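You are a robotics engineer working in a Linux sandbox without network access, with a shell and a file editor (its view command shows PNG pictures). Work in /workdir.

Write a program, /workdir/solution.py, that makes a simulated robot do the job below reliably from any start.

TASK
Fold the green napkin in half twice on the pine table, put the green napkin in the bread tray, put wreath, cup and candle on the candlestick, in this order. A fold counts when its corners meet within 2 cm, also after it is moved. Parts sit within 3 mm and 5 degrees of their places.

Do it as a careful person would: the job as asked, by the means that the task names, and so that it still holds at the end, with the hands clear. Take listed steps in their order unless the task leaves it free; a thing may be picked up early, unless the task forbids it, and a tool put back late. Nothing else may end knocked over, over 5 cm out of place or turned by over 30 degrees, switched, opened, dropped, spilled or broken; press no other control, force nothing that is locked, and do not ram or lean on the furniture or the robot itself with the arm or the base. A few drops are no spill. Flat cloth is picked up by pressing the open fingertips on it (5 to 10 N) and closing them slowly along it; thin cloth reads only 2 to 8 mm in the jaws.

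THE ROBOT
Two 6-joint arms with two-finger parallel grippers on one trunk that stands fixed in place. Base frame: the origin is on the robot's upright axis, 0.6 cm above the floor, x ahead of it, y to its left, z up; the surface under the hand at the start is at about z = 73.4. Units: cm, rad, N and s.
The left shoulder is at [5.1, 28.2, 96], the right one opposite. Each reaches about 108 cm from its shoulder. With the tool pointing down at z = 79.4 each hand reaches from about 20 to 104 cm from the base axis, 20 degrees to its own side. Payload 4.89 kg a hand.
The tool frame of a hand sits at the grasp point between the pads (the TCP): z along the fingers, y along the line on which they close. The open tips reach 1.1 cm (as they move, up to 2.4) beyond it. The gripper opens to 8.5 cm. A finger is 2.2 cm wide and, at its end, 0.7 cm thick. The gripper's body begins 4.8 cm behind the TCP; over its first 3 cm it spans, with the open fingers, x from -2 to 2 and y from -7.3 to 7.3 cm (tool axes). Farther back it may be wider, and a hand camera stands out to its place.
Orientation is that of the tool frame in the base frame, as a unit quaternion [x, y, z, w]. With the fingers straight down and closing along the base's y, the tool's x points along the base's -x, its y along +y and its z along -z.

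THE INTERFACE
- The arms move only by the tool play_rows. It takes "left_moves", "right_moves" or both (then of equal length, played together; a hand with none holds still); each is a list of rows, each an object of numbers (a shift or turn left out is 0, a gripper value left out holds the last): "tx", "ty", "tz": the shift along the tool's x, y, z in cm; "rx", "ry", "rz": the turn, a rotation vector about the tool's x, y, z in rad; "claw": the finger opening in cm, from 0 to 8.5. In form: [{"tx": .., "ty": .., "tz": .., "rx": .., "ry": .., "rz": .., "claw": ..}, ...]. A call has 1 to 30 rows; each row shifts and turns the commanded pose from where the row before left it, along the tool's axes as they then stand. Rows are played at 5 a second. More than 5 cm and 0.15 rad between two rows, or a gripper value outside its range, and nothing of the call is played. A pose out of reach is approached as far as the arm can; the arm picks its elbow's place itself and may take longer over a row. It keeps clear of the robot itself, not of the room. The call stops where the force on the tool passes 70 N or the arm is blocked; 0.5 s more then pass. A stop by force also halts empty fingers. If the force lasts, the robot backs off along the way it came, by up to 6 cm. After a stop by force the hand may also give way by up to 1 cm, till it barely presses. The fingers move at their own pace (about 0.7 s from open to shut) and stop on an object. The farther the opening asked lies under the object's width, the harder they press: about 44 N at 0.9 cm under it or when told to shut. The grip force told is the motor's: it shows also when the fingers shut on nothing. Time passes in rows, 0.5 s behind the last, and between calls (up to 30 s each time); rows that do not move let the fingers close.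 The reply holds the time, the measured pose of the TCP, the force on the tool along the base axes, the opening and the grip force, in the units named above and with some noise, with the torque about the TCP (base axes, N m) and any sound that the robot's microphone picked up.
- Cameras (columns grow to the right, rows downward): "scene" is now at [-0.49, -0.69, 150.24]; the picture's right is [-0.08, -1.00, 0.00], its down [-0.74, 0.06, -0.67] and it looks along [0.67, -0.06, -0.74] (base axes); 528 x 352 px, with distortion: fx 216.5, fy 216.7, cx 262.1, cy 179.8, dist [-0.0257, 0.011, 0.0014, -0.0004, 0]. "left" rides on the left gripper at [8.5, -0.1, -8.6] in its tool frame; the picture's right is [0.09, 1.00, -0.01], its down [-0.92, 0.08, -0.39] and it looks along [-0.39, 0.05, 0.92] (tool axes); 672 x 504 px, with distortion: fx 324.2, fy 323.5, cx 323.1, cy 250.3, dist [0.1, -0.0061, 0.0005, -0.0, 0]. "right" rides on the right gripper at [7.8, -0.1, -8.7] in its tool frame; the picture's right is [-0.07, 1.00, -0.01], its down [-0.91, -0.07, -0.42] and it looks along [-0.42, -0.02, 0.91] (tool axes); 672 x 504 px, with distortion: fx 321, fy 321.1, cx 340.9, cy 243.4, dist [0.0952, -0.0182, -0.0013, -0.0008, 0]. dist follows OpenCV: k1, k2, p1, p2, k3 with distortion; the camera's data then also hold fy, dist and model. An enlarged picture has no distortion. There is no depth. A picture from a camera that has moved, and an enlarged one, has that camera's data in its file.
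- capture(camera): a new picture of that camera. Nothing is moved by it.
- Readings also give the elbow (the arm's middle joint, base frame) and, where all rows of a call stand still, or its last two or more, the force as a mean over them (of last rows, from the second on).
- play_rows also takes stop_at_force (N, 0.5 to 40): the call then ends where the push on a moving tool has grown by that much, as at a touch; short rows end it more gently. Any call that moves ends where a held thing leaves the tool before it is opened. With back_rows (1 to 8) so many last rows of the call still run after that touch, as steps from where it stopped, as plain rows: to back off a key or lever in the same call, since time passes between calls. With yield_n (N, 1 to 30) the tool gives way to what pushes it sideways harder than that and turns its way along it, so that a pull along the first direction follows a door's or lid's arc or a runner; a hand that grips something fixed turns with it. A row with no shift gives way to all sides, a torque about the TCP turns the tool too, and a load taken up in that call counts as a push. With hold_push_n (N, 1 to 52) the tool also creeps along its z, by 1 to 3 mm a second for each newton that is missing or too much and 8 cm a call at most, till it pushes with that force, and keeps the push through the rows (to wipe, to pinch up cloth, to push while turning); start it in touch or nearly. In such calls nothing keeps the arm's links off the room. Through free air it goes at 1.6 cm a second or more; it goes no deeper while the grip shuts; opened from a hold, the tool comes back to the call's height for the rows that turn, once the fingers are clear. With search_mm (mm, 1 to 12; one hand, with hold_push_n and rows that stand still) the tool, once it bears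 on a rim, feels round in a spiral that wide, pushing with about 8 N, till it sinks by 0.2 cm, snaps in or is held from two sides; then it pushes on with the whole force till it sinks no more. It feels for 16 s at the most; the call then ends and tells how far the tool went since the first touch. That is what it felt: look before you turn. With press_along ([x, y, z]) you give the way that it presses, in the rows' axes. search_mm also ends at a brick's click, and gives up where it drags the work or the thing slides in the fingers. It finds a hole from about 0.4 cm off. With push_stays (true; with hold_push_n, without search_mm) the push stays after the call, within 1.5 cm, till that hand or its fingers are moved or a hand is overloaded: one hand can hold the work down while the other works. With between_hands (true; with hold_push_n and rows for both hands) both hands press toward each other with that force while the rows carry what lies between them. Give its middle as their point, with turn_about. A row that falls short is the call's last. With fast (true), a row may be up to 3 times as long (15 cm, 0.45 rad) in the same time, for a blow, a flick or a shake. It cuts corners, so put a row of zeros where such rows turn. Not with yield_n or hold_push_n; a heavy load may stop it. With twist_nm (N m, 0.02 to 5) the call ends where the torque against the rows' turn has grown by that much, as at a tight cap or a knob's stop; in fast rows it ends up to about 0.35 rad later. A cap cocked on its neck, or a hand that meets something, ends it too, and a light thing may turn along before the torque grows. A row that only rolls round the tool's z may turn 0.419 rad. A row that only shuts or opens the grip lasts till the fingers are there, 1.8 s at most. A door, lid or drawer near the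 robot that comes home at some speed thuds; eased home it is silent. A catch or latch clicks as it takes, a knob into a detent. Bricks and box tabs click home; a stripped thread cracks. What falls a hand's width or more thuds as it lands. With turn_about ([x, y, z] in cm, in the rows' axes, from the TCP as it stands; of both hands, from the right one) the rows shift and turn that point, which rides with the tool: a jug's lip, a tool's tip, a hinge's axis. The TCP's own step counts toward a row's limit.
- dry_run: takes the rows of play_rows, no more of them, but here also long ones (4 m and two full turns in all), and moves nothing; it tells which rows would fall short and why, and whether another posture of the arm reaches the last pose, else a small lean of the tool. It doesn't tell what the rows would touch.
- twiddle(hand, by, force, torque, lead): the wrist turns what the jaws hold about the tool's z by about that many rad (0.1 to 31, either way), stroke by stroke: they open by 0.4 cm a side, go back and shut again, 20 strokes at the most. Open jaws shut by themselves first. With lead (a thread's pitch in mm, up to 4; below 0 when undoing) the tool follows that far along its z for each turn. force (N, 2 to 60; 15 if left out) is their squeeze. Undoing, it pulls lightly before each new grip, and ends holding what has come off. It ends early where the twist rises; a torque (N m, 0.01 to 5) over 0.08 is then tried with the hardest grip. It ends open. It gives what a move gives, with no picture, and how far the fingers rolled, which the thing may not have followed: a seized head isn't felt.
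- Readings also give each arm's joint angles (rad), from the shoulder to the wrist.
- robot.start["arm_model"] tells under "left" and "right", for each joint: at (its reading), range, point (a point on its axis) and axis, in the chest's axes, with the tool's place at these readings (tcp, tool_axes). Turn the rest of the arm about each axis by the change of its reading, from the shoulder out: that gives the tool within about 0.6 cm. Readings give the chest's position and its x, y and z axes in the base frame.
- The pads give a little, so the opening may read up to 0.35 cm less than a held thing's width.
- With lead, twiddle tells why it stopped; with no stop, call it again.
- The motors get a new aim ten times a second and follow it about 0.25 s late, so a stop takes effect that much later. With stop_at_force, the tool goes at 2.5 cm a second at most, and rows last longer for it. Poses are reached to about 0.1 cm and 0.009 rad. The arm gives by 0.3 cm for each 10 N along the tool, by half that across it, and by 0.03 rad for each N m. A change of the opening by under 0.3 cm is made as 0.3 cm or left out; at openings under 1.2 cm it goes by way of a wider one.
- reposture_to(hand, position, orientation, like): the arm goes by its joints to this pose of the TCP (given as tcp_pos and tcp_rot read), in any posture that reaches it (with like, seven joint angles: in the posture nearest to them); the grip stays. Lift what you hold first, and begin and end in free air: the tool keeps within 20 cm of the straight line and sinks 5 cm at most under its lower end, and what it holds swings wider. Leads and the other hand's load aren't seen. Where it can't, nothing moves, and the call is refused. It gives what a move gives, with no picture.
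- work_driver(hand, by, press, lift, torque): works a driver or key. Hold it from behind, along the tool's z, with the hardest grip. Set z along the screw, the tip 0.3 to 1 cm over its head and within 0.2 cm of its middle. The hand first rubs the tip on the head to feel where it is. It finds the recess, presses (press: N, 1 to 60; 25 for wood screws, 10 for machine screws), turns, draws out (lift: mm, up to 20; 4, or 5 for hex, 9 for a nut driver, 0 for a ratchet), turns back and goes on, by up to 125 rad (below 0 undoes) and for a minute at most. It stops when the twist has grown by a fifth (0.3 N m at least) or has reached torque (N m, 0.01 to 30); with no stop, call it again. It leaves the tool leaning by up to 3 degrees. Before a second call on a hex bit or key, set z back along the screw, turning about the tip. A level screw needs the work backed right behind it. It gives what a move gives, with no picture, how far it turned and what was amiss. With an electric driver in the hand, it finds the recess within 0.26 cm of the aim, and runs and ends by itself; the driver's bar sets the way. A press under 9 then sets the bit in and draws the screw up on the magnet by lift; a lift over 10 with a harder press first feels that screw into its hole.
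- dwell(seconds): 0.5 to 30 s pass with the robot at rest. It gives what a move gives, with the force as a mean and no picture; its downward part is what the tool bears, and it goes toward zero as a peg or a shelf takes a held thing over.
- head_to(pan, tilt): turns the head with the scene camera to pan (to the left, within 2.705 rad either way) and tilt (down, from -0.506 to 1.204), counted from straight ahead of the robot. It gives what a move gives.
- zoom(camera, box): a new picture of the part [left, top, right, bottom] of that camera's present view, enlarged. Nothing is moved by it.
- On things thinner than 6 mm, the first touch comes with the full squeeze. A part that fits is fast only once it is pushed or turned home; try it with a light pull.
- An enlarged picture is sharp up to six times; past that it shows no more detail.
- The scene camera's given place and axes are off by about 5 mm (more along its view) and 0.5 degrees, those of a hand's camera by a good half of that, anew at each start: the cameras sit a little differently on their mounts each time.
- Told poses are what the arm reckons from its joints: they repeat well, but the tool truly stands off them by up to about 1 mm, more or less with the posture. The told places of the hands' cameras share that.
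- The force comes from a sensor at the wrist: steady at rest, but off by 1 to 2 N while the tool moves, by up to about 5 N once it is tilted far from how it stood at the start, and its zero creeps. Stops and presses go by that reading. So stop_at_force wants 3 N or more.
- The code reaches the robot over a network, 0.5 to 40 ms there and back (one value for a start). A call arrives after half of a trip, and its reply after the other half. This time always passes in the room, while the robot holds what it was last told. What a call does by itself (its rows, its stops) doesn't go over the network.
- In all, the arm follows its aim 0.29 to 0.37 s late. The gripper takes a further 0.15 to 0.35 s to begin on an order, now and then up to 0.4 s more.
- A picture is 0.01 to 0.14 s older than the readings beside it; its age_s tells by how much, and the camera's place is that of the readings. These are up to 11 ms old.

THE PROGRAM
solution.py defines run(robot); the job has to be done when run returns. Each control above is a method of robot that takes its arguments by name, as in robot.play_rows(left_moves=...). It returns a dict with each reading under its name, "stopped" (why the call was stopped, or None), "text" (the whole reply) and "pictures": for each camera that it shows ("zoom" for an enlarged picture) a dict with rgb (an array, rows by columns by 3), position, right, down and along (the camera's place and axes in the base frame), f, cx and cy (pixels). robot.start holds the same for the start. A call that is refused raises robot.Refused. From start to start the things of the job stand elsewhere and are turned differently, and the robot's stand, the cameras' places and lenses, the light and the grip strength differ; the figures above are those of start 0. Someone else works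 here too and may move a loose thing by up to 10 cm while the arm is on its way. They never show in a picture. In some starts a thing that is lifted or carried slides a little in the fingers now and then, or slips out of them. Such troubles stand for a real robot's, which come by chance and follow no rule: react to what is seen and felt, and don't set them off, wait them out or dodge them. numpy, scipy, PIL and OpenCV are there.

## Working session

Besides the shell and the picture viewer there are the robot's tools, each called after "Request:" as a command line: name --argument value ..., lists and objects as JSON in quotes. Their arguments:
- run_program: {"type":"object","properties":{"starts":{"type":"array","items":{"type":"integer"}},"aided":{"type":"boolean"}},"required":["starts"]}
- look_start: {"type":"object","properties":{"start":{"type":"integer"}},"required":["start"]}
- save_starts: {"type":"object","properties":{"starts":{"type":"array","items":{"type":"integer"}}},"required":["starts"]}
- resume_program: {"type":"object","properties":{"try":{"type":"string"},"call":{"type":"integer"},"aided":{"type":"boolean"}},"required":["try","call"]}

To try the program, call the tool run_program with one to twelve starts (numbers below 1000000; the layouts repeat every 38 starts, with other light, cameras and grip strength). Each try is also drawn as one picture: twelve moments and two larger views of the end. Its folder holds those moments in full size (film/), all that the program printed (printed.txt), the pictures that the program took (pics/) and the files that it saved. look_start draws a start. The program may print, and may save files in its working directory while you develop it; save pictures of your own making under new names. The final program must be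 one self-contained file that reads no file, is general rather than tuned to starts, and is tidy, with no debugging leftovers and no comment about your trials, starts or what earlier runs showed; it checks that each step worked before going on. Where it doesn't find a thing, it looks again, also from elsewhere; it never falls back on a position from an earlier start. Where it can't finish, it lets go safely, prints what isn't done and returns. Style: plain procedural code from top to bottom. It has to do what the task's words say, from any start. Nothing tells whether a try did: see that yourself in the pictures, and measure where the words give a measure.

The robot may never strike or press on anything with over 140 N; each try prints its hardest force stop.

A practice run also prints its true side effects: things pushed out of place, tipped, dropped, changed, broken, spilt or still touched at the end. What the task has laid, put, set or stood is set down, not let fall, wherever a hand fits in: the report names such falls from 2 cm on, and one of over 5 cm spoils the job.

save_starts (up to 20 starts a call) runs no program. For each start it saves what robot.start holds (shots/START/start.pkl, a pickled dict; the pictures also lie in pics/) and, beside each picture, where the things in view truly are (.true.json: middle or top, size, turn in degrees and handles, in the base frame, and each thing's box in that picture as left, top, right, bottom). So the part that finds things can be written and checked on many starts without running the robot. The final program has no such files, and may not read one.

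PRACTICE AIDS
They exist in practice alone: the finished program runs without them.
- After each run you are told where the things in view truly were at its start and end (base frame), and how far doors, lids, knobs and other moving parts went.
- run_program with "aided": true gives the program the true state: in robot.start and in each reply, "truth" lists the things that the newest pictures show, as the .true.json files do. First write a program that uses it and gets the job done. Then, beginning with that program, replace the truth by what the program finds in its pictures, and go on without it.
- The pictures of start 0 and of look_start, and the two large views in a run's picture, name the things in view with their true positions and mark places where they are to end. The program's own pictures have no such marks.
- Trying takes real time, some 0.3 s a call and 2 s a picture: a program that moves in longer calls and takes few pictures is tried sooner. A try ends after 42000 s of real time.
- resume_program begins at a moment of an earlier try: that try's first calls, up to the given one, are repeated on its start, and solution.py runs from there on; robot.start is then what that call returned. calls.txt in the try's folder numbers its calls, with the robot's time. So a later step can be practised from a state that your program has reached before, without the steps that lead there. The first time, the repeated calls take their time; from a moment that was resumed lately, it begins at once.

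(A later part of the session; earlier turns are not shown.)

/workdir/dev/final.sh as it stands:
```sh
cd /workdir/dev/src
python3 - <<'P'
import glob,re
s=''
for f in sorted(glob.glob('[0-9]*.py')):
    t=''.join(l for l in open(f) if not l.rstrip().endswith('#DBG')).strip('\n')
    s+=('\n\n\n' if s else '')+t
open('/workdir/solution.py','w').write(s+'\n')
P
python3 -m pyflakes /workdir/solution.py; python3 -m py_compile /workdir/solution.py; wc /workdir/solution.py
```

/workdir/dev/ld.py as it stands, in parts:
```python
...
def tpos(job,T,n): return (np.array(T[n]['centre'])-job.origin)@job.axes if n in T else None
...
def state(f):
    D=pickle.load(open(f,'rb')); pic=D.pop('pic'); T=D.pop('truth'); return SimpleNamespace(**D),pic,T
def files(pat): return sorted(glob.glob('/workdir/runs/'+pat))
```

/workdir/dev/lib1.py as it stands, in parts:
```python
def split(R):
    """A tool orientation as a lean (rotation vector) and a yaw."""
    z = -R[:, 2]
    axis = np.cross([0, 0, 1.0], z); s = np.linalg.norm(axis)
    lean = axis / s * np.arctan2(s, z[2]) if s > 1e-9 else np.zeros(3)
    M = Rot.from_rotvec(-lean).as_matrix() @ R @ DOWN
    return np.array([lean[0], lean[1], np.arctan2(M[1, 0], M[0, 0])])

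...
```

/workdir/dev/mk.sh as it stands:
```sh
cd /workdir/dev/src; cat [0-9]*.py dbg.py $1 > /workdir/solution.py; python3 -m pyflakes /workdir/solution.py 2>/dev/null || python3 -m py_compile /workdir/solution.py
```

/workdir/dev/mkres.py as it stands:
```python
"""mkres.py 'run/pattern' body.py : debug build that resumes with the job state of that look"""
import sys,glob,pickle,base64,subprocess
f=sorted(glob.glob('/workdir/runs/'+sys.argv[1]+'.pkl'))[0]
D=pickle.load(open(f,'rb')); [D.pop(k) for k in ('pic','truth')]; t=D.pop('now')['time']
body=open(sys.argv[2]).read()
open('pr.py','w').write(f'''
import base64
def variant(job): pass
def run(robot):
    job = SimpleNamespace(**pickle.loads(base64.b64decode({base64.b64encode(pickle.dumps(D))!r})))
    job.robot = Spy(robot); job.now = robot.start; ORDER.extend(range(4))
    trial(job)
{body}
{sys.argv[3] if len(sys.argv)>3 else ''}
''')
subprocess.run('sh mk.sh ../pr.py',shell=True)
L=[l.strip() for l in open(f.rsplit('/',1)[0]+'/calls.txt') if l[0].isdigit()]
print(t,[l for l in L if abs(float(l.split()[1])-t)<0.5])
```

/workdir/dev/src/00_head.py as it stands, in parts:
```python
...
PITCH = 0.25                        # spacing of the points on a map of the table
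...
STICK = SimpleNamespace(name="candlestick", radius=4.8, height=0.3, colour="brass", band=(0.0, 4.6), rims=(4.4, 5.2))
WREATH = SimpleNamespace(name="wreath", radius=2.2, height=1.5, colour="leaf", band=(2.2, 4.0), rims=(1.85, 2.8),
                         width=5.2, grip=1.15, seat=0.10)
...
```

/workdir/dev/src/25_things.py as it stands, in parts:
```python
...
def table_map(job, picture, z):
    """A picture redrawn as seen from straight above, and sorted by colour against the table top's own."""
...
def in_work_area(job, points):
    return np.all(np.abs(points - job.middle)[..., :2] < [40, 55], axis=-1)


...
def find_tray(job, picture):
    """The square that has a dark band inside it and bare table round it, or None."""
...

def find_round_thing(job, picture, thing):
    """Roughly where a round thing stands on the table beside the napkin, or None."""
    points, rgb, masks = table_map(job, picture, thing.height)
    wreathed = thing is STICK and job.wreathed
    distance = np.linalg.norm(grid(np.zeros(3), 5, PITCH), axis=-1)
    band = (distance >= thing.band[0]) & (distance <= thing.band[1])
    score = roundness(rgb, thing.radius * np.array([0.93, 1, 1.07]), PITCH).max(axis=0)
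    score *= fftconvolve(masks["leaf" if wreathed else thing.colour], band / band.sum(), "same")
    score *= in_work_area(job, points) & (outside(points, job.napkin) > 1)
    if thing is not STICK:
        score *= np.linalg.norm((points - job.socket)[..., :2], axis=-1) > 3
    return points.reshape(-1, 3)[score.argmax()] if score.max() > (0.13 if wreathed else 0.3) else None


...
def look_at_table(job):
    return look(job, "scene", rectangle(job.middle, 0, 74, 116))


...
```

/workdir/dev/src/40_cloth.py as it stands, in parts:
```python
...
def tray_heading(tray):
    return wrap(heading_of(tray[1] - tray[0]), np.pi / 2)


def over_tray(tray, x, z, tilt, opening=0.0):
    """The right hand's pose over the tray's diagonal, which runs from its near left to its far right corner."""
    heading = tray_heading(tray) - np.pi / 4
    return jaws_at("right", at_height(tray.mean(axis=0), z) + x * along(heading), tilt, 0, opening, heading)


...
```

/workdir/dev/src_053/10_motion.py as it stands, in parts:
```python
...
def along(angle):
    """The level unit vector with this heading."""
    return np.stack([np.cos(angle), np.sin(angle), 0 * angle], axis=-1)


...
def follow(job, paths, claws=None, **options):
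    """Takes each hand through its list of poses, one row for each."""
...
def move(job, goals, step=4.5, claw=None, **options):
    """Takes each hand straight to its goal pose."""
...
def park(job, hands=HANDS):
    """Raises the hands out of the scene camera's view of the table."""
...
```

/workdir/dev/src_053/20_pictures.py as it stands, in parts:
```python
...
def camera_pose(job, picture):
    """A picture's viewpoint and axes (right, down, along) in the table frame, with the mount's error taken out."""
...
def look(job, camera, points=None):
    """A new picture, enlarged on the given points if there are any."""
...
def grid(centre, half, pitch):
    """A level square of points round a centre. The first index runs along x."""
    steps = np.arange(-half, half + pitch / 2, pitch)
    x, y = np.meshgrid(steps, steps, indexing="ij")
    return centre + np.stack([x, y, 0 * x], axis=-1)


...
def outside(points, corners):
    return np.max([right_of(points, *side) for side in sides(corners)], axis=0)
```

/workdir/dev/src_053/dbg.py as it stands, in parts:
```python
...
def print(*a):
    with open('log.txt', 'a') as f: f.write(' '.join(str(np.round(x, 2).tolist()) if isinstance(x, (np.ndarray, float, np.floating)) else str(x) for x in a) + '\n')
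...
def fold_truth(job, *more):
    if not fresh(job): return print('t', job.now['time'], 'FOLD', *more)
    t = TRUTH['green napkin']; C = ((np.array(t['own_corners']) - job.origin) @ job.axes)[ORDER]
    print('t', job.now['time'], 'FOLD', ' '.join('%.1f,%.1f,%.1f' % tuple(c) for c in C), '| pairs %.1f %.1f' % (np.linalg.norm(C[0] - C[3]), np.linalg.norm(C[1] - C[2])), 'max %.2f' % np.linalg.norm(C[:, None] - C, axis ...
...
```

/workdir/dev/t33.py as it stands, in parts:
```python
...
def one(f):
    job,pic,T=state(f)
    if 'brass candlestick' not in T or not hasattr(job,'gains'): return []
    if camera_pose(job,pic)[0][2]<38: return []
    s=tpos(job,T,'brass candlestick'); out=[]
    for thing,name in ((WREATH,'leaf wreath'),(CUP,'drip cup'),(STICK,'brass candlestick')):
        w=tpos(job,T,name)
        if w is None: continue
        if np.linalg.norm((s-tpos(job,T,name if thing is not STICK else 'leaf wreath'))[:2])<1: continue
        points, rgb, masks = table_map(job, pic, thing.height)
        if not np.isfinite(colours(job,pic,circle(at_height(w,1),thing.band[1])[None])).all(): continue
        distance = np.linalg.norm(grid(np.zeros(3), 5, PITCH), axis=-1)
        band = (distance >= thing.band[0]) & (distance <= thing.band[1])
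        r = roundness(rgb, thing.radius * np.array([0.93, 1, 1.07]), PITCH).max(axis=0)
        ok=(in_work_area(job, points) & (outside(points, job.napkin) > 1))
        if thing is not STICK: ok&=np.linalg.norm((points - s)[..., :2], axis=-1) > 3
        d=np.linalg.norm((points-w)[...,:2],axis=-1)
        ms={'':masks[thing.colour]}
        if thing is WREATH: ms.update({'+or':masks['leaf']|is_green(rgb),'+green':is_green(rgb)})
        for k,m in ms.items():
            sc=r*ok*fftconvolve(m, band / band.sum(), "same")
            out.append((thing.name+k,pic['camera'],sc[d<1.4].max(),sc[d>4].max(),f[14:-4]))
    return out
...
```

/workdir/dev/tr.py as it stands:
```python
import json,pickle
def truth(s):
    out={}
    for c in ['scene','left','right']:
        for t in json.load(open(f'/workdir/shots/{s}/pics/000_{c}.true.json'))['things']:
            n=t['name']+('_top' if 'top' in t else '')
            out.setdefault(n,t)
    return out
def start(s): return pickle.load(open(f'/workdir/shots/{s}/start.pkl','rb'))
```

```bash
cd /workdir/dev && ls ../runs/056_start77/pics | grep scene.png | tr '\n' ' '; ls ../runs/056_start77/*_scene.pkl | wc -l; ls ../runs/056_start77/pics/*.png | wc -l; python3 - <<'P'
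def sub(p,a,b):
    s=open(p).read()
    if b in s and a not in s: return
    assert s.count(a)==1,(a,s.count(a)); open(p,'w').write(s.replace(a,b))
p='src/25_things.py'
sub(p,'''def find_round_thing(job, picture, thing):
    """Roughly where a round thing stands on the table beside the napkin, or None."""
    points, rgb, masks = table_map(job, picture, thing.height)
    wreathed = thing is STICK and job.wreathed
''','''def find_leaves(job, picture):
    """The middle of a ring of leaves that has nothing green round it, or None."""
    points, _, masks = table_map(job, picture, WREATH.height)
    distance = np.linalg.norm(grid(np.zeros(3), 8, PITCH), axis=-1)
    leaves, beyond = np.abs(distance - 3.4) < 1.2, np.abs(distance - 7) < 1
    score = fftconvolve(masks["leaf"], leaves / leaves.sum() - 3 * beyond / beyond.sum(), "same")
    score *= in_work_area(job, points) & (outside(points, job.napkin) > 1)
    return points.reshape(-1, 3)[score.argmax()] if score.max() > 0.2 else None


def find_round_thing(job, picture, thing):
    """Roughly where a round thing stands on the table beside the napkin, or None."""
    if thing is STICK and job.wreathed:
        return find_leaves(job, picture)
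    points, rgb, masks = table_map(job, picture, thing.height)
''')
sub(p,'masks["leaf" if wreathed else thing.colour]','masks[thing.colour]')
sub(p,'score.max() > (0.13 if wreathed else 0.3)','score.max() > 0.3')
P
cat > t35.py <<'P'
from ld import *
from multiprocessing import Pool
cv2.setNumThreads(1)
def one(f):
    job,pic,T=state(f)
    if 'brass candlestick' not in T or not hasattr(job,'gains'): return []
    if camera_pose(job,pic)[0][2]<38: return []
    s=tpos(job,T,'brass candlestick')
    if np.linalg.norm((s-tpos(job,T,'leaf wreath'))[:2])>1: return []
    cup=bool(np.linalg.norm((s-tpos(job,T,'drip cup'))[:2])<1)
    if pic['camera']=='scene' and 'seated' in f:
        k=pic['f']/216; pic['rgb']=cv2.GaussianBlur(pic['rgb'],(0,0),0.6*k)
    points, _, masks = table_map(job, pic, WREATH.height)
    distance = np.linalg.norm(grid(np.zeros(3), 8, PITCH), axis=-1)
    leaves, beyond = np.abs(distance - 3.4) < 1.2, np.abs(distance - 7) < 1
    sc = fftconvolve(masks["leaf"], leaves / leaves.sum() - 3 * beyond / beyond.sum(), "same")*(in_work_area(job, points) & (outside(points, job.napkin) > 1))
    d=np.linalg.norm((points-s)[...,:2],axis=-1)
    return [(pic['camera'],cup,sc[d<4].max(),sc[d>6].max(),d.ravel()[(sc*(d<4)).argmax()])]
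F=[]
for d in files('04[1-4]*')+files('056*'):
    F+=sorted(glob.glob(d+'/*_locate_*.pkl')+glob.glob(d+'/*_pick_candle_*.pkl')+glob.glob(d+'/*_cup_is_seated_*.pkl'))
with Pool(4) as p: R=sum(p.map(one,F),[])
for key in sorted({r[:2] for r in R}):
    X=np.array([r[2:] for r in R if r[:2]==key])
    print(key,len(X),'true',np.percentile(X[:,0],[0,10,50]),'false max',X[:,1].max().round(2),'err',np.percentile(X[:,2],[50,90,100]))
P
python3 t35.py
```

```text
000_scene.png 002_scene.png 006_scene.png 030_scene.png 032_scene.png 036_scene.png 038_scene.png 040_scene.png 042_scene.png 049_scene.png 058_scene.png 087_scene.png 089_scene.png 099_scene.png 106_scene.png 110_scene.png 112_scene.png 114_scene.png 121_scene.png 130_scene.png 145_scene.png 147_scene.png 157_scene.png 164_scene.png 168_scene.png 170_scene.png 172_scene.png 174_scene.png 176_scene.png 183_scene.png 193_scene.png 203_scene.png 207_scene.png 213_scene.png 216_scene.png 219_scene.png 221_scene.png 223_scene.png 287_scene.png 297_scene.png 328_scene.png 356_scene.png 361_scene.png 366_scene.png 371_scene.png 376_scene.png 382_scene.png 389_scene.png 41
193
('left', False) 34 true [0.43 0.44 0.48] false max 0.23 err [0.48 0.64 0.84]
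('left', True) 28 true [0.38 0.39 0.42] false max 0.24 err [0.49 0.78 0.91]
('scene', False) 12 true [0.45 0.46 0.5 ] false max 0.0 err [0.2  0.46 0.48]
('scene', True) 29 true [0.33 0.45 0.54] false max 0.08 err [0.24 0.56 0.69]
```

```bash
cd /workdir/dev && sed -i 's/if score.max() > 0.2 else None/if score.max() > 0.27 else None/' src/25_things.py && sh final.sh 2>/dev/null; python3 lint.py; cp /workdir/solution.py final_057.py; diff final_053.py final_057.py | head -120
```

```text
 1350  8025 63017 /workdir/solution.py
unused top {'run'}
31a32
> STEM_RIMS = (0.9, 2.0)
39c40
< PART_VIEWS = [(0, 29), None, (-12, 20), (12, 20), (0, 0), (0, -25)]
---
> PART_VIEWS = [(0, 33), None, (-12, 36), (12, 36), (0, 15), (0, -25)]
323c324
<         "leaf": (redder < -0.26) & (yellower > -0.25),
---
>         "leaf": (redder < -0.26) & (yellower > -0.25) | is_green(rgb),
387a389,398
> def find_leaves(job, picture):
>     """The middle of a ring of leaves that has nothing green round it, or None."""
>     points, _, masks = table_map(job, picture, WREATH.height)
>     distance = np.linalg.norm(grid(np.zeros(3), 8, PITCH), axis=-1)
>     leaves, beyond = np.abs(distance - 3.4) < 1.2, np.abs(distance - 7) < 1
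>     score = fftconvolve(masks["leaf"], leaves / leaves.sum() - 3 * beyond / beyond.sum(), "same")
>     score *= in_work_area(job, points) & (outside(points, job.napkin) > 1)
>     return points.reshape(-1, 3)[score.argmax()] if score.max() > 0.27 else None
> 
> 
389a401,402
>     if thing is STICK and job.wreathed:
>         return find_leaves(job, picture)
391d403
<     wreathed = thing is STICK and job.wreathed
395c407
<     score *= fftconvolve(masks["leaf" if wreathed else thing.colour], band / band.sum(), "same")
---
>     score *= fftconvolve(masks[thing.colour], band / band.sum(), "same")
399c411
<     return points.reshape(-1, 3)[score.argmax()] if score.max() > (0.13 if wreathed else 0.3) else None
---
>     return points.reshape(-1, 3)[score.argmax()] if score.max() > 0.3 else None
1013a1026,1027
>         if not found and thing is STICK and job.wreathed:   # the leaves can hide too much of the foot
>             found = look_for_circles(job, "left", at_height(place, job.socket[2]), STEM_RIMS, 1.5)
1024c1038
<     elif np.linalg.norm((place - job.socket)[:2]) > 0.2:   # the bare foot gave the finer measure
---
>     elif np.linalg.norm((place - job.socket)[:2]) > 0.15:   # the bare foot gave the finer measure
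1086c1100
<     """Lowers the held ring till it rests, feeling for the way if it catches, and lets go."""
---
>     """Lowers the held ring till it rests, feeling for the way if it catches, and lets go. False if it stays caught."""
1093c1107
<             return
---
>             return True
1094a1109
>     return False
1098,1100c1113,1114
<     """One try at taking wreath or cup from the table to its seat."""
<     if pick_ring(job, ring) and centre_ring(job, ring):
<         lower_ring(job, ring)
---
>     """One try at taking wreath or cup from the table to its seat. Whether it was let go of there."""
>     lowered = pick_ring(job, ring) and centre_ring(job, ring) and lower_ring(job, ring)
1101a1116
>     return lowered
1126c1141
<             fit_ring(job, WREATH)
---
>             job.wreathed = fit_ring(job, WREATH)
1295,1299d1309
< def candle_stands(job):
<     seen = measure_candle(job)
<     return bool(seen) and np.linalg.norm(seen.axis[:2]) < 0.085 and abs(seen.top / job.socket[2] - 2.2) < 0.08
< 
< 
1305c1315,1316
<             if not job.picked_at and candle_stands(job):
---
>             seen = None if job.picked_at else measure_candle(job)
>             if seen and np.linalg.norm(seen.axis[:2]) < 0.085 and abs(seen.top / job.socket[2] - 2.2) < 0.08:
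1306a1318,1319
>             if seen:   # another look from above would knock it
>                 break
1309c1322
<     raise RuntimeError("the candle does not stand in the socket")
---
>     raise RuntimeError("the candle does not stand upright in the socket")
```

Request:
run_program --starts '[1976,1977,1978,1979,1980,1981,1982,1983,1984,1985,1986,1987]'

```text
start 1976: the program ran to its end; ended at 296 s after 320 calls; force stops 0; side effects: none; picture: runs/057_start1976/film.png
truly, at the start (base frame, cm): green napkin middle [70.9, -5.0, 73.5], its own corners [[51.1, 15.1, 73.5], [50.8, -24.9, 73.5], [90.8, -25.2, 73.5], [91.1, 14.8, 73.5]], 100% lying open; pine table top [77.3, -55.2, 73.4], turned 177.0 degrees; bread tray top [60.7, -39.4, 74.1], turned -92.0 degrees; brass candlestick middle [91.0, 24.1, 78.3], turned -118.0 degrees; leaf wreath middle [70.6, 32.0, 74.2], turned -85.0 degrees; drip cup middle [74.2, 22.1, 74.2], turned -80.0 degrees; red candle middle [57.7, 27.0, 74.9], turned 93.0 degrees; bread tray middle [60.7, -39.4, 74.8], turned -92.0 degrees; candle rest middle [57.6, 27.4, 74.0], turned -82.0 degrees
truly, at the end (base frame, cm): green napkin middle [60.1, -39.2, 74.7], its own corners [[52.8, -30.7, 75.8], [51.8, -30.7, 74.6], [50.7, -30.6, 74.4], [52.2, -31.0, 76.1]], 25% lying open; pine table top [77.3, -55.2, 73.4], turned 177.0 degrees; bread tray top [60.7, -39.4, 74.1], turned -92.0 degrees; brass candlestick middle [91.0, 24.1, 78.3], turned -118.0 degrees; leaf wreath middle [90.8, 23.9, 75.2], turned -85.0 degrees; drip cup middle [91.0, 24.0, 81.5], turned -80.0 degrees; red candle middle [91.0, 24.1, 87.9], turned -55.0 degrees
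truly, parts that move: door lever turns from 0 (shut) to 40 (open) degrees: -0 at the start, -0 to -0 on the way, -0 at the end

start 1977: the program ran to its end; ended at 310 s after 331 calls; force stops 0; side effects: none; picture: runs/057_start1977/film.png
truly, at the start (base frame, cm): green napkin middle [61.0, -8.6, 73.7], its own corners [[42.1, 12.4, 73.7], [39.9, -27.5, 73.7], [79.9, -29.7, 73.7], [82.1, 10.3, 73.7]], 100% lying open; pine table top [70.7, -57.9, 73.7], turned -179.0 degrees; bread tray top [61.2, -45.1, 74.3], turned -93.0 degrees; brass candlestick middle [86.4, 24.8, 78.4], turned 29.0 degrees; leaf wreath middle [55.1, 27.6, 74.5], turned 87.0 degrees; drip cup middle [59.6, 18.5, 74.5], turned -94.0 degrees; red candle middle [43.2, 25.6, 75.0], turned -42.0 degrees; bread tray middle [61.2, -45.1, 74.9], turned -93.0 degrees; candle rest middle [42.6, 25.4, 74.2], turned -63.0 degrees
truly, at the end (base frame, cm): green napkin middle [61.2, -45.0, 75.0], its own corners [[54.0, -36.0, 76.0], [53.8, -36.3, 75.9], [53.5, -35.7, 76.0], [53.4, -36.1, 76.1]], 24% lying open; pine table top [70.7, -57.9, 73.7], turned -179.0 degrees; bread tray top [61.2, -45.1, 74.3], turned -93.0 degrees; brass candlestick middle [86.4, 24.8, 78.4], turned 29.0 degrees; leaf wreath middle [86.6, 24.7, 75.4], turned 86.0 degrees; drip cup middle [86.5, 24.7, 81.5], turned -94.0 degrees; red candle middle [86.4, 24.8, 87.7], turned -42.0 degrees
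truly, parts that move: door lever turns from 0 (shut) to 40 (open) degrees: -0 at the start, -0 to -0 on the way, -0 at the end

start 1978: the program ran to its end; ended at 384 s after 326 calls; force stops 0; side effects: none; picture: runs/057_start1978/film.png
truly, at the start (base frame, cm): green napkin middle [56.6, -6.2, 74.6], its own corners [[37.3, 14.5, 74.6], [35.9, -25.5, 74.6], [75.9, -26.9, 74.6], [77.3, 13.1, 74.6]], 100% lying open; pine table top [68.8, -56.2, 74.6], turned 180.0 degrees; bread tray top [60.9, -41.1, 75.2], turned -98.0 degrees; brass candlestick middle [78.9, 25.1, 79.4], turned 0.0 degrees; leaf wreath middle [50.9, 29.5, 75.3], turned 59.0 degrees; drip cup middle [65.1, 21.8, 75.3], turned -69.0 degrees; red candle middle [40.9, 24.0, 76.0], turned 95.0 degrees; candle rest middle [40.9, 24.4, 75.1], turned -85.0 degrees; bread tray middle [60.9, -41.1, 75.9], turned -98.0 degrees
truly, at the end (base frame, cm): green napkin middle [61.0, -43.0, 76.0], its own corners [[54.3, -33.3, 75.7], [53.8, -32.6, 75.7], [53.3, -32.8, 75.6], [53.4, -33.9, 75.9]], 24% lying open; pine table top [68.8, -56.2, 74.6], turned 180.0 degrees; bread tray top [61.3, -42.9, 75.2], turned -97.0 degrees; brass candlestick middle [78.9, 25.1, 79.4], turned 0.0 degrees; leaf wreath middle [78.9, 25.1, 76.3], turned 59.0 degrees; drip cup middle [79.0, 25.1, 82.5], turned -69.0 degrees; red candle middle [78.9, 25.1, 88.8], turned -52.0 degrees
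truly, parts that move: door lever turns from 0 (shut) to 40 (open) degrees: -0 at the start, -0 to -0 on the way, -0 at the end

start 1979: the program ran to its end; ended at 302 s after 294 calls; force stops 0; side effects: none; picture: runs/057_start1979/film.png
truly, at the start (base frame, cm): green napkin middle [63.4, -2.4, 73.5], its own corners [[45.8, 19.7, 73.5], [41.2, -20.0, 73.5], [81.0, -24.6, 73.5], [85.5, 15.2, 73.5]], 100% lying open; pine table top [67.5, -54.2, 73.5], turned 173.0 degrees; bread tray top [57.4, -39.8, 74.1], turned -91.0 degrees; brass candlestick middle [83.8, 23.2, 78.4], turned 4.0 degrees; leaf wreath middle [59.1, 29.4, 74.3], turned -88.0 degrees; drip cup middle [71.7, 23.6, 74.3], turned -130.0 degrees; red candle middle [49.2, 32.6, 74.9], turned 88.0 degrees; candle rest middle [49.2, 32.9, 74.0], turned -92.0 degrees; bread tray middle [57.4, -39.8, 74.8], turned -91.0 degrees
truly, at the end (base frame, cm): green napkin middle [56.9, -39.4, 74.7], its own corners [[49.7, -30.5, 75.7], [49.7, -30.1, 75.7], [49.1, -30.3, 75.6], [49.1, -30.9, 76.6]], 24% lying open; pine table top [67.5, -54.2, 73.5], turned 173.0 degrees; bread tray top [57.4, -39.8, 74.1], turned -91.0 degrees; brass candlestick middle [83.8, 23.2, 78.4], turned 4.0 degrees; leaf wreath middle [83.7, 23.1, 75.3], turned -87.0 degrees; drip cup middle [83.9, 23.2, 81.5], turned -130.0 degrees; red candle middle [83.8, 23.2, 87.9], turned -58.0 degrees

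start 1980: the program ran to its end; ended at 415 s after 349 calls; force stops 0; side effects: none; picture: runs/057_start1980/film.png
truly, at the start (base frame, cm): green napkin middle [62.1, -0.1, 73.4], its own corners [[42.8, 20.6, 73.4], [41.4, -19.4, 73.4], [81.4, -20.8, 73.4], [82.8, 19.2, 73.4]], 100% lying open; pine table top [72.6, -49.7, 73.4], turned -178.0 degrees; bread tray top [61.0, -36.7, 74.0], turned -81.0 degrees; brass candlestick middle [83.7, 31.4, 78.3], turned 25.0 degrees; leaf wreath middle [59.7, 28.1, 74.2], turned 120.0 degrees; drip cup middle [70.2, 39.7, 74.2], turned -25.0 degrees; red candle middle [45.3, 30.3, 74.8], turned 101.0 degrees; candle rest middle [45.3, 30.7, 73.9], turned -79.0 degrees; bread tray middle [61.0, -36.7, 74.7], turned -81.0 degrees
truly, at the end (base frame, cm): green napkin middle [61.3, -37.9, 74.6], its own corners [[52.1, -31.0, 75.2], [52.2, -30.2, 74.7], [51.4, -30.2, 74.9], [51.4, -31.2, 75.4]], 24% lying open; pine table top [72.6, -49.7, 73.4], turned -178.0 degrees; bread tray top [61.5, -38.4, 74.0], turned -81.0 degrees; brass candlestick middle [83.4, 31.3, 78.3], turned 24.0 degrees; leaf wreath middle [83.5, 31.2, 75.2], turned 111.0 degrees; drip cup middle [83.4, 31.2, 81.5], turned -22.0 degrees; red candle middle [83.4, 31.3, 88.0], turned -56.0 degrees
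truly, parts that move: door lever turns from 0 (shut) to 40 (open) degrees: -0 at the start, -0 to -0 on the way, -0 at the end

start 1981: the program ran to its end; ended at 316 s after 306 calls; force stops 0; side effects: none; picture: runs/057_start1981/film.png
truly, at the start (base frame, cm): green napkin middle [53.4, 5.3, 74.1], its own corners [[33.2, 25.2, 74.1], [33.5, -14.8, 74.1], [73.5, -14.6, 74.1], [73.2, 25.4, 74.1]], 100% lying open; pine table top [69.6, -44.9, 74.0], turned -177.0 degrees; bread tray top [63.2, -34.2, 74.7], turned -88.0 degrees; brass candlestick middle [73.4, 36.5, 78.9], turned 168.0 degrees; leaf wreath middle [48.5, 41.3, 74.8], turned 44.0 degrees; drip cup middle [62.8, 29.7, 74.8], turned -91.0 degrees; red candle middle [39.3, 36.7, 75.3], turned -172.0 degrees; bread tray middle [63.2, -34.2, 75.3], turned -88.0 degrees; candle rest middle [38.7, 35.7, 74.6], turned -53.0 degrees; door lever middle [101.5, 68.5, 102.1], turned to -0.0 degrees (shut 0.0, open 40.0)
truly, at the end (base frame, cm): green napkin middle [62.9, -34.1, 75.2], its own corners [[54.5, -25.6, 75.8], [54.6, -25.0, 75.1], [54.1, -25.2, 75.1], [54.3, -26.1, 75.8]], 25% lying open; pine table top [69.6, -44.9, 74.0], turned -177.0 degrees; bread tray top [63.2, -34.2, 74.7], turned -88.0 degrees; brass candlestick middle [72.2, 28.1, 78.9], turned 170.0 degrees; leaf wreath middle [72.4, 28.1, 75.8], turned 44.0 degrees; drip cup middle [72.3, 28.1, 81.9], turned -91.0 degrees; red candle middle [72.2, 28.1, 88.3], turned -58.0 degrees
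truly, parts that move: door lever turns from 0 (shut) to 40 (open) degrees: -0 at the start, -0 to -0 on the way, -0 at the end

start 1982: the program ran to its end; ended at 400 s after 340 calls; force stops 0; side effects: none; picture: runs/057_start1982/film.png
truly, at the start (base frame, cm): green napkin middle [60.6, -7.3, 73.0], its own corners [[38.7, 10.6, 73.0], [42.6, -29.2, 73.0], [82.4, -25.3, 73.0], [78.5, 14.6, 73.0]], 100% lying open; pine table top [75.7, -55.2, 73.0], turned -176.0 degrees; bread tray top [57.3, -42.1, 73.6], turned -84.0 degrees; brass candlestick middle [73.0, 27.8, 78.0], turned -36.0 degrees; leaf wreath middle [53.9, 27.6, 73.8], turned -117.0 degrees; drip cup middle [52.2, 18.4, 73.8], turned 0.0 degrees; red candle middle [43.9, 23.0, 74.5], turned 23.0 degrees; bread tray middle [57.3, -42.1, 74.2], turned -84.0 degrees; candle rest middle [43.6, 23.8, 73.6], turned -67.0 degrees
truly, at the end (base frame, cm): green napkin middle [56.9, -43.3, 74.2], its own corners [[48.2, -35.3, 74.4], [48.5, -35.2, 74.4], [47.6, -34.9, 73.9], [47.5, -36.0, 74.5]], 24% lying open; pine table top [75.7, -55.2, 73.0], turned -176.0 degrees; bread tray top [57.5, -43.8, 73.6], turned -85.0 degrees; brass candlestick middle [73.0, 27.8, 78.0], turned -36.0 degrees; leaf wreath middle [73.1, 27.8, 74.8], turned -117.0 degrees; drip cup middle [73.1, 27.9, 81.2], turned 1.0 degrees; red candle middle [73.0, 27.8, 87.8], turned -45.0 degrees

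start 1983: the program ran to its end; ended at 403 s after 366 calls; force stops 0; side effects: none; picture: runs/057_start1983/film.png
truly, at the start (base frame, cm): green napkin middle [69.4, 1.1, 73.8], its own corners [[50.2, 21.9, 73.8], [48.6, -18.1, 73.8], [88.6, -19.6, 73.8], [90.1, 20.4, 73.8]], 100% lying open; pine table top [78.8, -48.8, 73.8], turned 177.0 degrees; bread tray top [64.5, -33.3, 74.3], turned -92.0 degrees; brass candlestick middle [87.5, 32.9, 78.6], turned 81.0 degrees; leaf wreath middle [70.1, 36.6, 74.5], turned -77.0 degrees; drip cup middle [65.9, 27.5, 74.5], turned -22.0 degrees; red candle middle [55.2, 32.1, 75.1], turned -169.0 degrees; candle rest middle [55.8, 31.6, 74.3], turned -26.0 degrees; bread tray middle [64.5, -33.3, 75.0], turned -92.0 degrees
truly, at the end (base frame, cm): green napkin middle [62.5, -34.7, 74.8], its own corners [[54.9, -25.5, 74.5], [54.9, -25.9, 74.5], [54.0, -25.8, 74.4], [54.3, -25.9, 74.5]], 25% lying open; pine table top [78.8, -48.8, 73.8], turned 177.0 degrees; bread tray top [63.8, -35.0, 74.3], turned -92.0 degrees; brass candlestick middle [87.6, 32.9, 78.6], turned 81.0 degrees; leaf wreath middle [87.8, 32.9, 75.5], turned -77.0 degrees; drip cup middle [87.6, 32.9, 81.6], turned -23.0 degrees; red candle middle [87.6, 32.9, 88.0], turned -64.0 degrees
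truly, parts that move: door lever turns from 0 (shut) to 40 (open) degrees: -0 at the start, -0 to -0 on the way, -0 at the end

start 1984: the program ran to its end; ended at 321 s after 310 calls; force stops 0; side effects: none; picture: runs/057_start1984/film.png
truly, at the start (base frame, cm): green napkin middle [60.2, -3.7, 73.1], its own corners [[40.8, 16.9, 73.1], [39.6, -23.1, 73.1], [79.6, -24.3, 73.1], [80.8, 15.7, 73.1]], 100% lying open; pine table top [63.8, -54.5, 73.1], turned 178.0 degrees; bread tray top [46.1, -41.5, 73.6], turned -92.0 degrees; brass candlestick middle [71.4, 28.1, 77.9], turned 180.0 degrees; leaf wreath middle [52.5, 34.1, 73.8], turned 159.0 degrees; drip cup middle [50.6, 20.5, 73.8], turned -99.0 degrees; red candle middle [36.8, 28.1, 74.5], turned 99.0 degrees; candle rest middle [36.7, 28.5, 73.6], turned -81.0 degrees
truly, at the end (base frame, cm): green napkin middle [45.5, -41.4, 74.3], its own corners [[37.8, -32.8, 74.9], [37.7, -32.8, 74.9], [37.1, -32.6, 74.9], [37.3, -32.7, 75.0]], 24% lying open; pine table top [63.8, -54.5, 73.1], turned 178.0 degrees; bread tray top [46.1, -41.5, 73.6], turned -92.0 degrees; brass candlestick middle [71.4, 28.1, 77.9], turned 180.0 degrees; leaf wreath middle [71.5, 28.2, 74.8], turned 158.0 degrees; drip cup middle [71.4, 28.1, 81.0], turned -99.0 degrees; red candle middle [71.3, 28.1, 87.3], turned -57.0 degrees
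truly, parts that move: door lever turns from 0 (shut) to 40 (open) degrees: -0 at the start, -0 to -0 on the way, -0 at the end

start 1985: the program ran to its end; ended at 302 s after 303 calls; force stops 0; side effects: none; picture: runs/057_start1985/film.png
truly, at the start (base frame, cm): green napkin middle [59.6, 4.9, 74.7], its own corners [[39.3, 24.5, 74.7], [40.0, -15.4, 74.7], [80.0, -14.7, 74.7], [79.3, 25.3, 74.7]], 100% lying open; pine table top [67.2, -43.9, 74.7], turned -179.0 degrees; bread tray top [50.0, -32.1, 75.3], turned -93.0 degrees; brass candlestick middle [76.0, 36.7, 79.6], turned -103.0 degrees; leaf wreath middle [57.9, 42.6, 75.5], turned -82.0 degrees; drip cup middle [57.1, 32.0, 75.5], turned 77.0 degrees; red candle middle [43.5, 38.2, 76.1], turned -163.0 degrees; candle rest middle [43.3, 38.6, 75.2], turned -73.0 degrees; bread tray middle [50.0, -32.1, 75.9], turned -93.0 degrees
truly, at the end (base frame, cm): green napkin middle [49.9, -31.1, 75.9], its own corners [[42.4, -22.0, 76.3], [41.9, -22.1, 76.1], [41.0, -22.0, 75.5], [42.3, -22.0, 76.4]], 25% lying open; pine table top [67.2, -43.9, 74.7], turned -179.0 degrees; bread tray top [50.0, -32.1, 75.3], turned -93.0 degrees; brass candlestick middle [76.0, 36.7, 79.6], turned -103.0 degrees; leaf wreath middle [76.2, 36.8, 76.5], turned -82.0 degrees; drip cup middle [76.0, 36.7, 82.7], turned 77.0 degrees; red candle middle [76.0, 36.7, 89.2], turned -54.0 degrees; bread tray middle [50.0, -32.1, 75.9], turned -93.0 degrees
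truly, parts that move: door lever turns from 0 (shut) to 40 (open) degrees: -0 at the start, -0 to -0 on the way, -0 at the end

start 1986: the program ran to its end; ended at 328 s after 334 calls; force stops 0; side effects: none; picture: runs/057_start1986/film.png
truly, at the start (base frame, cm): green napkin middle [63.7, 0.3, 74.1], its own corners [[43.5, 20.0, 74.1], [43.9, -19.9, 74.1], [83.9, -19.5, 74.1], [83.5, 20.5, 74.1]], 100% lying open; pine table top [71.1, -51.1, 74.1], turned -180.0 degrees; bread tray top [65.4, -37.8, 74.7], turned -85.0 degrees; brass candlestick middle [85.3, 33.8, 78.7], turned -99.0 degrees; leaf wreath middle [57.7, 35.7, 74.8], turned -79.0 degrees; drip cup middle [53.8, 23.9, 74.8], turned -99.0 degrees; red candle middle [45.7, 30.3, 75.3], turned 59.0 degrees; candle rest middle [45.9, 31.2, 74.6], turned -73.0 degrees; bread tray middle [65.4, -37.8, 75.3], turned -85.0 degrees; door lever middle [108.1, 60.8, 102.1], turned to -0.0 degrees (shut 0.0, open 40.0)
truly, at the end (base frame, cm): green napkin middle [65.0, -37.5, 75.1], its own corners [[55.6, -30.1, 75.2], [55.6, -29.6, 74.8], [55.4, -29.5, 74.7], [55.2, -30.2, 75.2]], 25% lying open; pine table top [71.1, -51.1, 74.1], turned -180.0 degrees; bread tray top [65.4, -37.8, 74.7], turned -85.0 degrees; brass candlestick middle [85.3, 33.8, 78.7], turned -99.0 degrees; leaf wreath middle [85.5, 33.8, 75.7], turned -75.0 degrees; drip cup middle [85.3, 33.8, 81.7], turned -95.0 degrees; red candle middle [85.3, 33.8, 87.8], turned -51.0 degrees
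truly, parts that move: door lever turns from 0 (shut) to 40 (open) degrees: -0 at the start, -0 to -0 on the way, -0 at the end

start 1987: the program ran to its end; ended at 457 s after 357 calls; force stops 0; side effects: none; picture: runs/057_start1987/film.png
truly, at the start (base frame, cm): green napkin middle [57.2, -4.5, 73.6], its own corners [[37.5, 15.8, 73.6], [36.9, -24.2, 73.6], [76.7, -24.8, 74.1], [77.5, 15.2, 73.6]], 100% lying open; pine table top [68.6, -53.3, 73.6], turned -177.0 degrees; bread tray top [65.1, -40.2, 74.2], turned -77.0 degrees; brass candlestick middle [70.5, 27.7, 78.4], turned 99.0 degrees; leaf wreath middle [47.0, 27.6, 74.4], turned -167.0 degrees; drip cup middle [60.9, 24.7, 74.4], turned -110.0 degrees; red candle middle [35.4, 27.8, 75.0], turned -164.0 degrees; bread tray middle [65.1, -40.2, 74.9], turned -77.0 degrees; door lever middle [99.9, 60.2, 101.7], turned to -0.0 degrees (shut 0.0, open 40.0)
truly, at the end (base frame, cm): green napkin middle [64.9, -42.8, 75.0], its own corners [[56.3, -35.8, 75.3], [55.2, -35.2, 75.4], [55.4, -34.9, 75.0], [55.6, -36.1, 76.1]], 25% lying open; pine table top [68.6, -53.3, 73.6], turned -177.0 degrees; bread tray top [65.6, -42.9, 74.2], turned -77.0 degrees; brass candlestick middle [70.5, 27.7, 78.4], turned 98.0 degrees; leaf wreath middle [70.6, 27.7, 75.3], turned -168.0 degrees; drip cup middle [70.5, 27.6, 81.5], turned -110.0 degrees; red candle middle [70.5, 27.7, 87.9], turned -50.0 degrees
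truly, parts that move: door lever turns from 0 (shut) to 40 (open) degrees: -0 at the start, -0 to -0 on the way, -0 at the end
```

```bash
cd /workdir/dev && for d in ../runs/04[789]* ../runs/05[012]*; do echo "$(basename $d): $(tail -1 $d/solution.py | cut -c1-260)"; grep FOLD $d/log.txt | tail -2 | head -1 | cut -c1-140; done; python3 - <<'P'
import glob,re,numpy as np
for d in sorted(glob.glob('/workdir/runs/05[56]*'))+sorted(glob.glob('/workdir/runs/04[48]*')):
    L=open(d+'/log.txt').read().split('\n')
    i=[k for k,l in enumerate(L) if '~laid' in l][-1]
    print(d[14:],L[i][14:70],'|',L[i+1][12:125])
P
```

```text
048_start1903:     V["steps"] = 4
t 190.8 FOLD 14.3,-24.5,2.4 13.9,-24.4,2.2 13.6,-24.7,2.0 13.7,-25.0,2.4 | pairs 0.7 0.4 max 0.81 top 5.3
048_start1905:     V["steps"] = 4
t 180.9 FOLD 20.3,-28.7,1.7 20.4,-28.9,1.1 19.7,-28.8,0.7 20.5,-29.3,2.1 | pairs 0.7 0.8 max 1.66 top 5.0
048_start1908:     V["steps"] = 4
t 195.8 FOLD 8.7,-31.0,1.3 7.5,-31.9,1.5 7.2,-31.6,1.5 7.3,-31.9,1.5 | pairs 1.7 0.4 max 1.68 top 3.7
048_start1914:     V["steps"] = 4
t 420.6 FOLD 22.7,-23.9,2.3 23.7,-23.3,2.1 22.9,-22.8,0.8 22.5,-23.9,2.3 | pairs 0.2 1.6 max 1.90 top 3.0
048_start1918:     V["steps"] = 4
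t 182.8 FOLD 12.5,-23.9,2.2 12.1,-23.3,1.3 12.0,-23.0,0.7 11.9,-23.6,2.7 | pairs 0.8 0.7 max 2.09 top 4.2
048_start1919:     V["steps"] = 4
t 198.4 FOLD 7.7,-39.2,2.4 7.0,-39.7,2.1 6.9,-39.4,2.2 6.8,-39.6,2.8 | pairs 1.1 0.3 max 1.06 top 4.0
048_start1923:     V["steps"] = 4
t 187.7 FOLD 13.5,-32.9,2.2 13.2,-32.5,2.2 13.0,-32.4,2.2 13.1,-33.2,2.8 | pairs 0.8 0.2 max 1.00 top 4.8
049_start1918: V.update(path=[(-5,6,0.9),(-9,4.5,1.1)], stroke=[(0,0),(0,0),(0.5,0),(1.2,0),(2,0.2),(3,0.6),(4,1.5),(5,4)])
t 182.8 FOLD 12.9,-23.8,1.6 12.8,-23.3,1.2 12.5,-23.1,1.1 12.2,-23.7,1.7 | pairs 0.7 0.4 max 0.95 top 4.5
050_start1905: V.update(path=[(-5,6,0.9),(-9,4.5,1.1)], stroke=[(0,0),(0,0),(0.5,0),(1.2,0),(2,0.2),(3,0.6),(4,1.5),(5,4)])
t 180.7 FOLD 20.7,-28.8,1.6 20.9,-28.8,0.8 20.2,-28.8,0.8 20.8,-29.4,2.0 | pairs 0.7 0.7 max 1.43 top 5.4
051_start1905: V.update(path=[(2,14,1.3),(-4,10,1.4),(-7,6.5,1.2),(-9,4.5,1.1)], stroke=[(0,0),(0,0),(0.5,0),(1.2,0),(2,0.2),(3,0.6),(4,1.5),(5,4)])
t 183.0 FOLD 20.3,-29.5,2.2 20.3,-29.5,1.1 19.5,-29.5,1.1 20.1,-30.0,2.1 | pairs 0.6 0.8 max 1.36 top 4.9
052_start1918: V.update(path=[(-6,5.5,0.85),(-9.4,3.2,1.0)], stroke=[(0,0),(0,0),(0.5,0),(1.2,0),(2,0.2),(3,0.6),(4,1.5),(5,4)])
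t 182.7 FOLD 13.0,-24.0,2.0 12.7,-23.5,1.4 12.1,-23.3,1.1 12.3,-23.7,2.1 | pairs 0.7 0.7 max 1.39 top 4.6
055_start11 24.9,-39.9 24.6,-38.2 24.7,-36.9 24.0,-39.8 top 6.2 |  24.1,-39.1,2.0 23.9,-37.8,2.9 23.2,-36.6,2.4 23.2,-39.3,2.3 | pairs 1.0 1.4 max 2.71 top 4.9
055_start1914 22.2,-23.8 25.5,-23.0 22.7,-23.9 23.1,-23.7 top 6.4 |  22.4,-22.9,0.7 25.8,-22.3,1.5 23.0,-22.9,0.7 23.1,-23.3,1.0 | pairs 0.9 3.0 max 3.53 top 4.3
055_start1952 22.8,-23.4 23.7,-22.5 23.7,-23.3 23.8,-23.5 top 6.4 |  21.9,-22.4,0.9 22.8,-21.2,0.8 22.0,-22.5,0.9 23.0,-22.8,1.2 | pairs 1.2 1.5 max 1.66 top 4.5
055_start2 19.0,-35.0 21.5,-32.0 22.1,-33.4 20.9,-33.6 top 6.9 |  18.0,-34.6,1.9 20.3,-31.6,3.0 20.9,-32.6,1.0 19.8,-33.2,2.0 | pairs 2.3 2.3 max 3.88 top 5.7
055_start32 17.2,-32.1 16.6,-30.8 16.3,-31.4 15.9,-32.4 top 6.3 |  16.8,-31.3,1.7 16.2,-29.4,1.9 15.9,-30.1,0.7 15.1,-31.7,1.7 | pairs 1.7 1.4 max 2.60 top 4.0
055_start4 15.5,-34.0 15.6,-32.3 15.5,-32.9 15.1,-34.1 top 6.4 |  14.8,-33.2,1.8 15.3,-30.9,1.8 14.8,-31.5,0.8 14.3,-33.2,2.0 | pairs 0.5 1.2 max 2.48 top 4.4
056_start1907 11.8,-23.8 11.6,-24.3 11.5,-23.8 11.3,-23.6 top 6.4 |  10.9,-23.0,1.0 10.5,-23.2,0.9 10.2,-22.9,0.6 10.2,-23.1,1.1 | pairs 0.7 0.5 max 0.83 top 4.1
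056_start1927 22.8,-27.0 22.7,-26.4 22.8,-26.5 22.2,-27.1 top 6.1 |  22.7,-26.0,2.3 22.3,-25.1,0.6 22.1,-25.3,0.6 22.0,-26.5,2.8 | pairs 0.9 0.2 max 2.59 top 4.7
056_start1935 18.8,-28.3 19.0,-28.4 18.9,-28.0 18.4,-27.9 top 6.4 |  18.7,-27.4,2.1 18.9,-27.2,2.0 18.8,-26.8,2.0 18.3,-27.1,2.1 | pairs 0.4 0.4 max 0.55 top 3.9
056_start1952 23.0,-23.4 25.8,-23.0 23.8,-23.3 23.1,-23.2 top 6.4 |  23.0,-22.7,2.0 25.2,-22.2,1.9 23.2,-22.3,1.9 22.7,-22.7,2.3 | pairs 0.4 2.0 max 2.56 top 3.0
056_start51 19.3,-28.8 19.3,-28.3 19.4,-28.1 19.0,-28.4 top 6.2 |  19.3,-27.7,1.2 19.4,-26.9,0.8 19.1,-27.0,0.7 18.7,-27.6,1.6 | pairs 0.7 0.3 max 1.27 top 5.2
056_start77 18.0,-37.4 17.9,-37.5 17.7,-37.1 17.8,-37.0 top 6.3 |  17.8,-36.3,1.4 17.8,-35.9,1.2 17.2,-35.5,1.2 17.6,-36.1,1.4 | pairs 0.3 0.7 max 1.02 top 4.4
044_start128 23.7,-23.0 22.8,-24.3 23.4,-23.7 23.4,-23.7 top 4.4 |  22.9,-21.7,1.5 21.9,-23.0,1.0 22.4,-22.6,0.7 22.2,-23.2,1.5 | pairs 1.6 0.7 max 1.64 top 4.3
044_start68 17.6,-27.0 17.7,-27.3 17.6,-27.3 17.5,-27.3 top 4.2 |  16.6,-26.1,2.9 16.9,-26.0,1.9 16.3,-26.3,1.9 16.7,-26.9,2.8 | pairs 0.8 0.6 max 1.28 top 3.6
044_start74 26.5,-20.2 26.2,-20.8 26.0,-20.6 26.1,-20.4 top 5.0 |  25.9,-19.6,1.6 25.4,-19.9,1.5 24.9,-19.5,0.9 25.3,-19.6,1.9 | pairs 0.7 0.9 max 1.22 top 4.8
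044_start75 15.0,-35.3 14.9,-35.5 14.7,-35.2 14.7,-35.3 top 5.2 |  14.1,-34.3,1.8 14.0,-34.4,1.8 13.4,-34.1,1.2 13.6,-34.4,1.9 | pairs 0.5 0.9 max 0.97 top 5.1
044_start77 18.1,-37.2 17.7,-37.3 17.8,-37.0 17.8,-37.2 top 4.5 |  17.5,-36.2,1.9 16.7,-36.3,1.3 16.5,-35.7,1.1 17.1,-36.2,2.2 | pairs 0.5 0.7 max 1.37 top 4.4
044_start78 20.6,-32.8 20.4,-32.9 20.3,-32.5 20.2,-32.7 top 5.2 |  20.1,-32.0,2.5 19.5,-32.0,2.1 19.0,-31.5,1.8 19.3,-32.0,2.9 | pairs 0.9 0.8 max 1.40 top 5.2
044_start82 9.8,-39.3 9.5,-39.5 9.2,-39.1 9.4,-39.3 top 4.9 |  8.9,-38.6,2.0 8.2,-38.8,1.6 8.0,-38.0,1.1 8.2,-38.8,2.2 | pairs 0.8 1.0 max 1.47 top 4.9
044_start85 11.3,-24.0 11.2,-23.7 10.9,-23.6 10.9,-23.6 top 5.8 |  10.8,-23.1,1.6 10.4,-22.6,1.0 9.9,-22.3,1.0 9.9,-22.7,1.8 | pairs 1.0 0.6 max 1.35 top 5.6
044_start88 19.9,-22.1 20.0,-21.8 19.7,-21.6 19.5,-22.1 top 4.8 |  19.2,-21.2,2.3 19.1,-20.9,2.3 18.7,-20.4,1.8 18.8,-21.3,2.4 | pairs 0.4 0.9 max 1.14 top 4.6
044_start96 9.2,-23.3 9.1,-23.6 9.0,-23.3 8.8,-23.3 top 5.9 |  8.6,-22.5,2.5 8.4,-22.6,2.5 7.9,-22.3,1.9 7.9,-22.8,2.5 | pairs 0.8 0.8 max 0.94 top 5.5
048_start1903 15.1,-25.2 14.8,-25.3 14.7,-25.6 14.5,-25.6 top 5.4 |  14.3,-24.5,2.4 13.9,-24.4,2.2 13.6,-24.7,2.0 13.7,-25.0,2.4 | pairs 0.7 0.4 max 0.81 top 5.3
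048_start1905 21.2,-29.6 21.3,-30.0 21.0,-29.8 21.2,-30.0 top 5.1 |  20.3,-28.7,1.7 20.4,-28.9,1.1 19.7,-28.8,0.7 20.5,-29.3,2.1 | pairs 0.7 0.8 max 1.66 top 5.0
048_start1908 9.7,-31.7 8.6,-32.9 8.7,-32.5 8.6,-32.3 top 4.1 |  8.7,-31.0,1.3 7.5,-31.9,1.5 7.2,-31.6,1.5 7.3,-31.9,1.5 | pairs 1.7 0.4 max 1.68 top 3.7
048_start1914 23.6,-24.7 24.5,-24.2 23.5,-24.4 23.3,-24.8 top 4.0 |  22.7,-23.9,2.3 23.7,-23.3,2.1 22.9,-22.8,0.8 22.5,-23.9,2.3 | pairs 0.2 1.6 max 1.90 top 3.0
048_start1918 13.3,-24.6 13.3,-24.5 13.0,-24.5 13.0,-24.5 top 4.2 |  12.5,-23.9,2.2 12.1,-23.3,1.3 12.0,-23.0,0.7 11.9,-23.6,2.7 | pairs 0.8 0.7 max 2.09 top 4.2
048_start1919 8.4,-40.1 7.9,-40.9 7.8,-40.7 7.8,-40.3 top 4.5 |  7.7,-39.2,2.4 7.0,-39.7,2.1 6.9,-39.4,2.2 6.8,-39.6,2.8 | pairs 1.1 0.3 max 1.06 top 4.0
048_start1923 14.3,-33.5 14.1,-33.4 14.1,-33.3 13.9,-33.8 top 4.8 |  13.5,-32.9,2.2 13.2,-32.5,2.2 13.0,-32.4,2.2 13.1,-33.2,2.8 | pairs 0.8 0.2 max 1.00 top 4.8
```

```bash
cd /workdir/dev && cat > b2.py <<'P'
def trial(job):
    tray = find_tray(job, look_at_table(job))
    side = along(tray_heading(tray) + np.pi / 4)
    for x, z, tilt, *y in [(15, 30, 0.1)] + V['path']:
        place, axes = over_tray(tray, x, z, tilt)
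        move(job, {"right": (place + sum(y) * side, axes)}, step=V.get('step', 1.5))
        if z < 7: fold_truth(job, x, z, tilt, y, job.now['right_wrist_force'])
    look(job, "right")
    way = [(x, z, tilt, 0.7)] + [(x - back, z + up, tilt, 1.5) for back, up in V.get('stroke', [(0, 0), (0, 0), (0.5, 0), (1.2, 0), (2, 0), (3, 0.4), (4, 1.5), (5, 4)])]
    follow(job, {"right": [over_tray(tray, *point) for point in way]}, 1.5)
    fold_truth(job)
    look(job, "right")
    park(job)
    look(job, "scene", tray); fold_truth(job)
P
python3 mkres.py '056_start1927/*lay_in_tray*' b2.py "V.update(path=[(15,26,0.1),(-5,6,0.9),(-7,4.6,1.08),(-7.3,4.6,1.08,2.5),(-7.6,4.6,1.08,-2.5),(-7.9,4.6,1.08,2.5),(-8.2,4.6,1.08,-2.5),(-8.5,4.6,1.08,1),(-8.9,4.6,1.08)])"
```

```text
181.1 ['191 181.1 s play_rows', '192 181.1 s capture', '193 181.2 s zoom']
```

Request:
resume_program --try "056_start1927" --call 191 --aided true

```text
start 1927: the program ran to its end; ended at 205 s after 28 calls; force stops 0; side effects: none; picture: runs/058_start1927/film.png
truly, at the start (base frame, cm): green napkin middle [61.3, -5.6, 74.1], its own corners [[44.1, 16.9, 74.1], [38.9, -22.8, 74.1], [78.6, -28.0, 74.1], [83.7, 11.7, 74.1]], 100% lying open; pine table top [63.4, -56.2, 74.0], turned 174.0 degrees; bread tray top [59.0, -41.9, 74.6], turned -107.0 degrees; brass candlestick middle [77.8, 24.6, 79.0], turned -59.0 degrees; leaf wreath middle [56.4, 29.4, 74.8], turned 4.0 degrees; drip cup middle [61.4, 18.7, 74.8], turned -102.0 degrees; red candle middle [43.8, 26.2, 75.4], turned -115.0 degrees; candle rest middle [44.3, 25.5, 74.6], turned -164.0 degrees; bread tray middle [59.0, -41.9, 75.2], turned -107.0 degrees
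truly, at the end (base frame, cm): green napkin middle [58.5, -41.4, 75.1], its own corners [[52.8, -31.2, 75.3], [52.7, -30.5, 75.3], [52.4, -30.5, 75.4], [52.0, -31.3, 75.5]], 25% lying open; pine table top [63.4, -56.2, 74.0], turned 174.0 degrees; bread tray top [59.0, -41.9, 74.6], turned -107.0 degrees; brass candlestick middle [77.8, 24.6, 79.0], turned -59.0 degrees; leaf wreath middle [56.4, 29.4, 74.8], turned 4.0 degrees; drip cup middle [61.4, 18.7, 74.8], turned -102.0 degrees; red candle middle [43.8, 26.2, 75.4], turned -115.0 degrees
```

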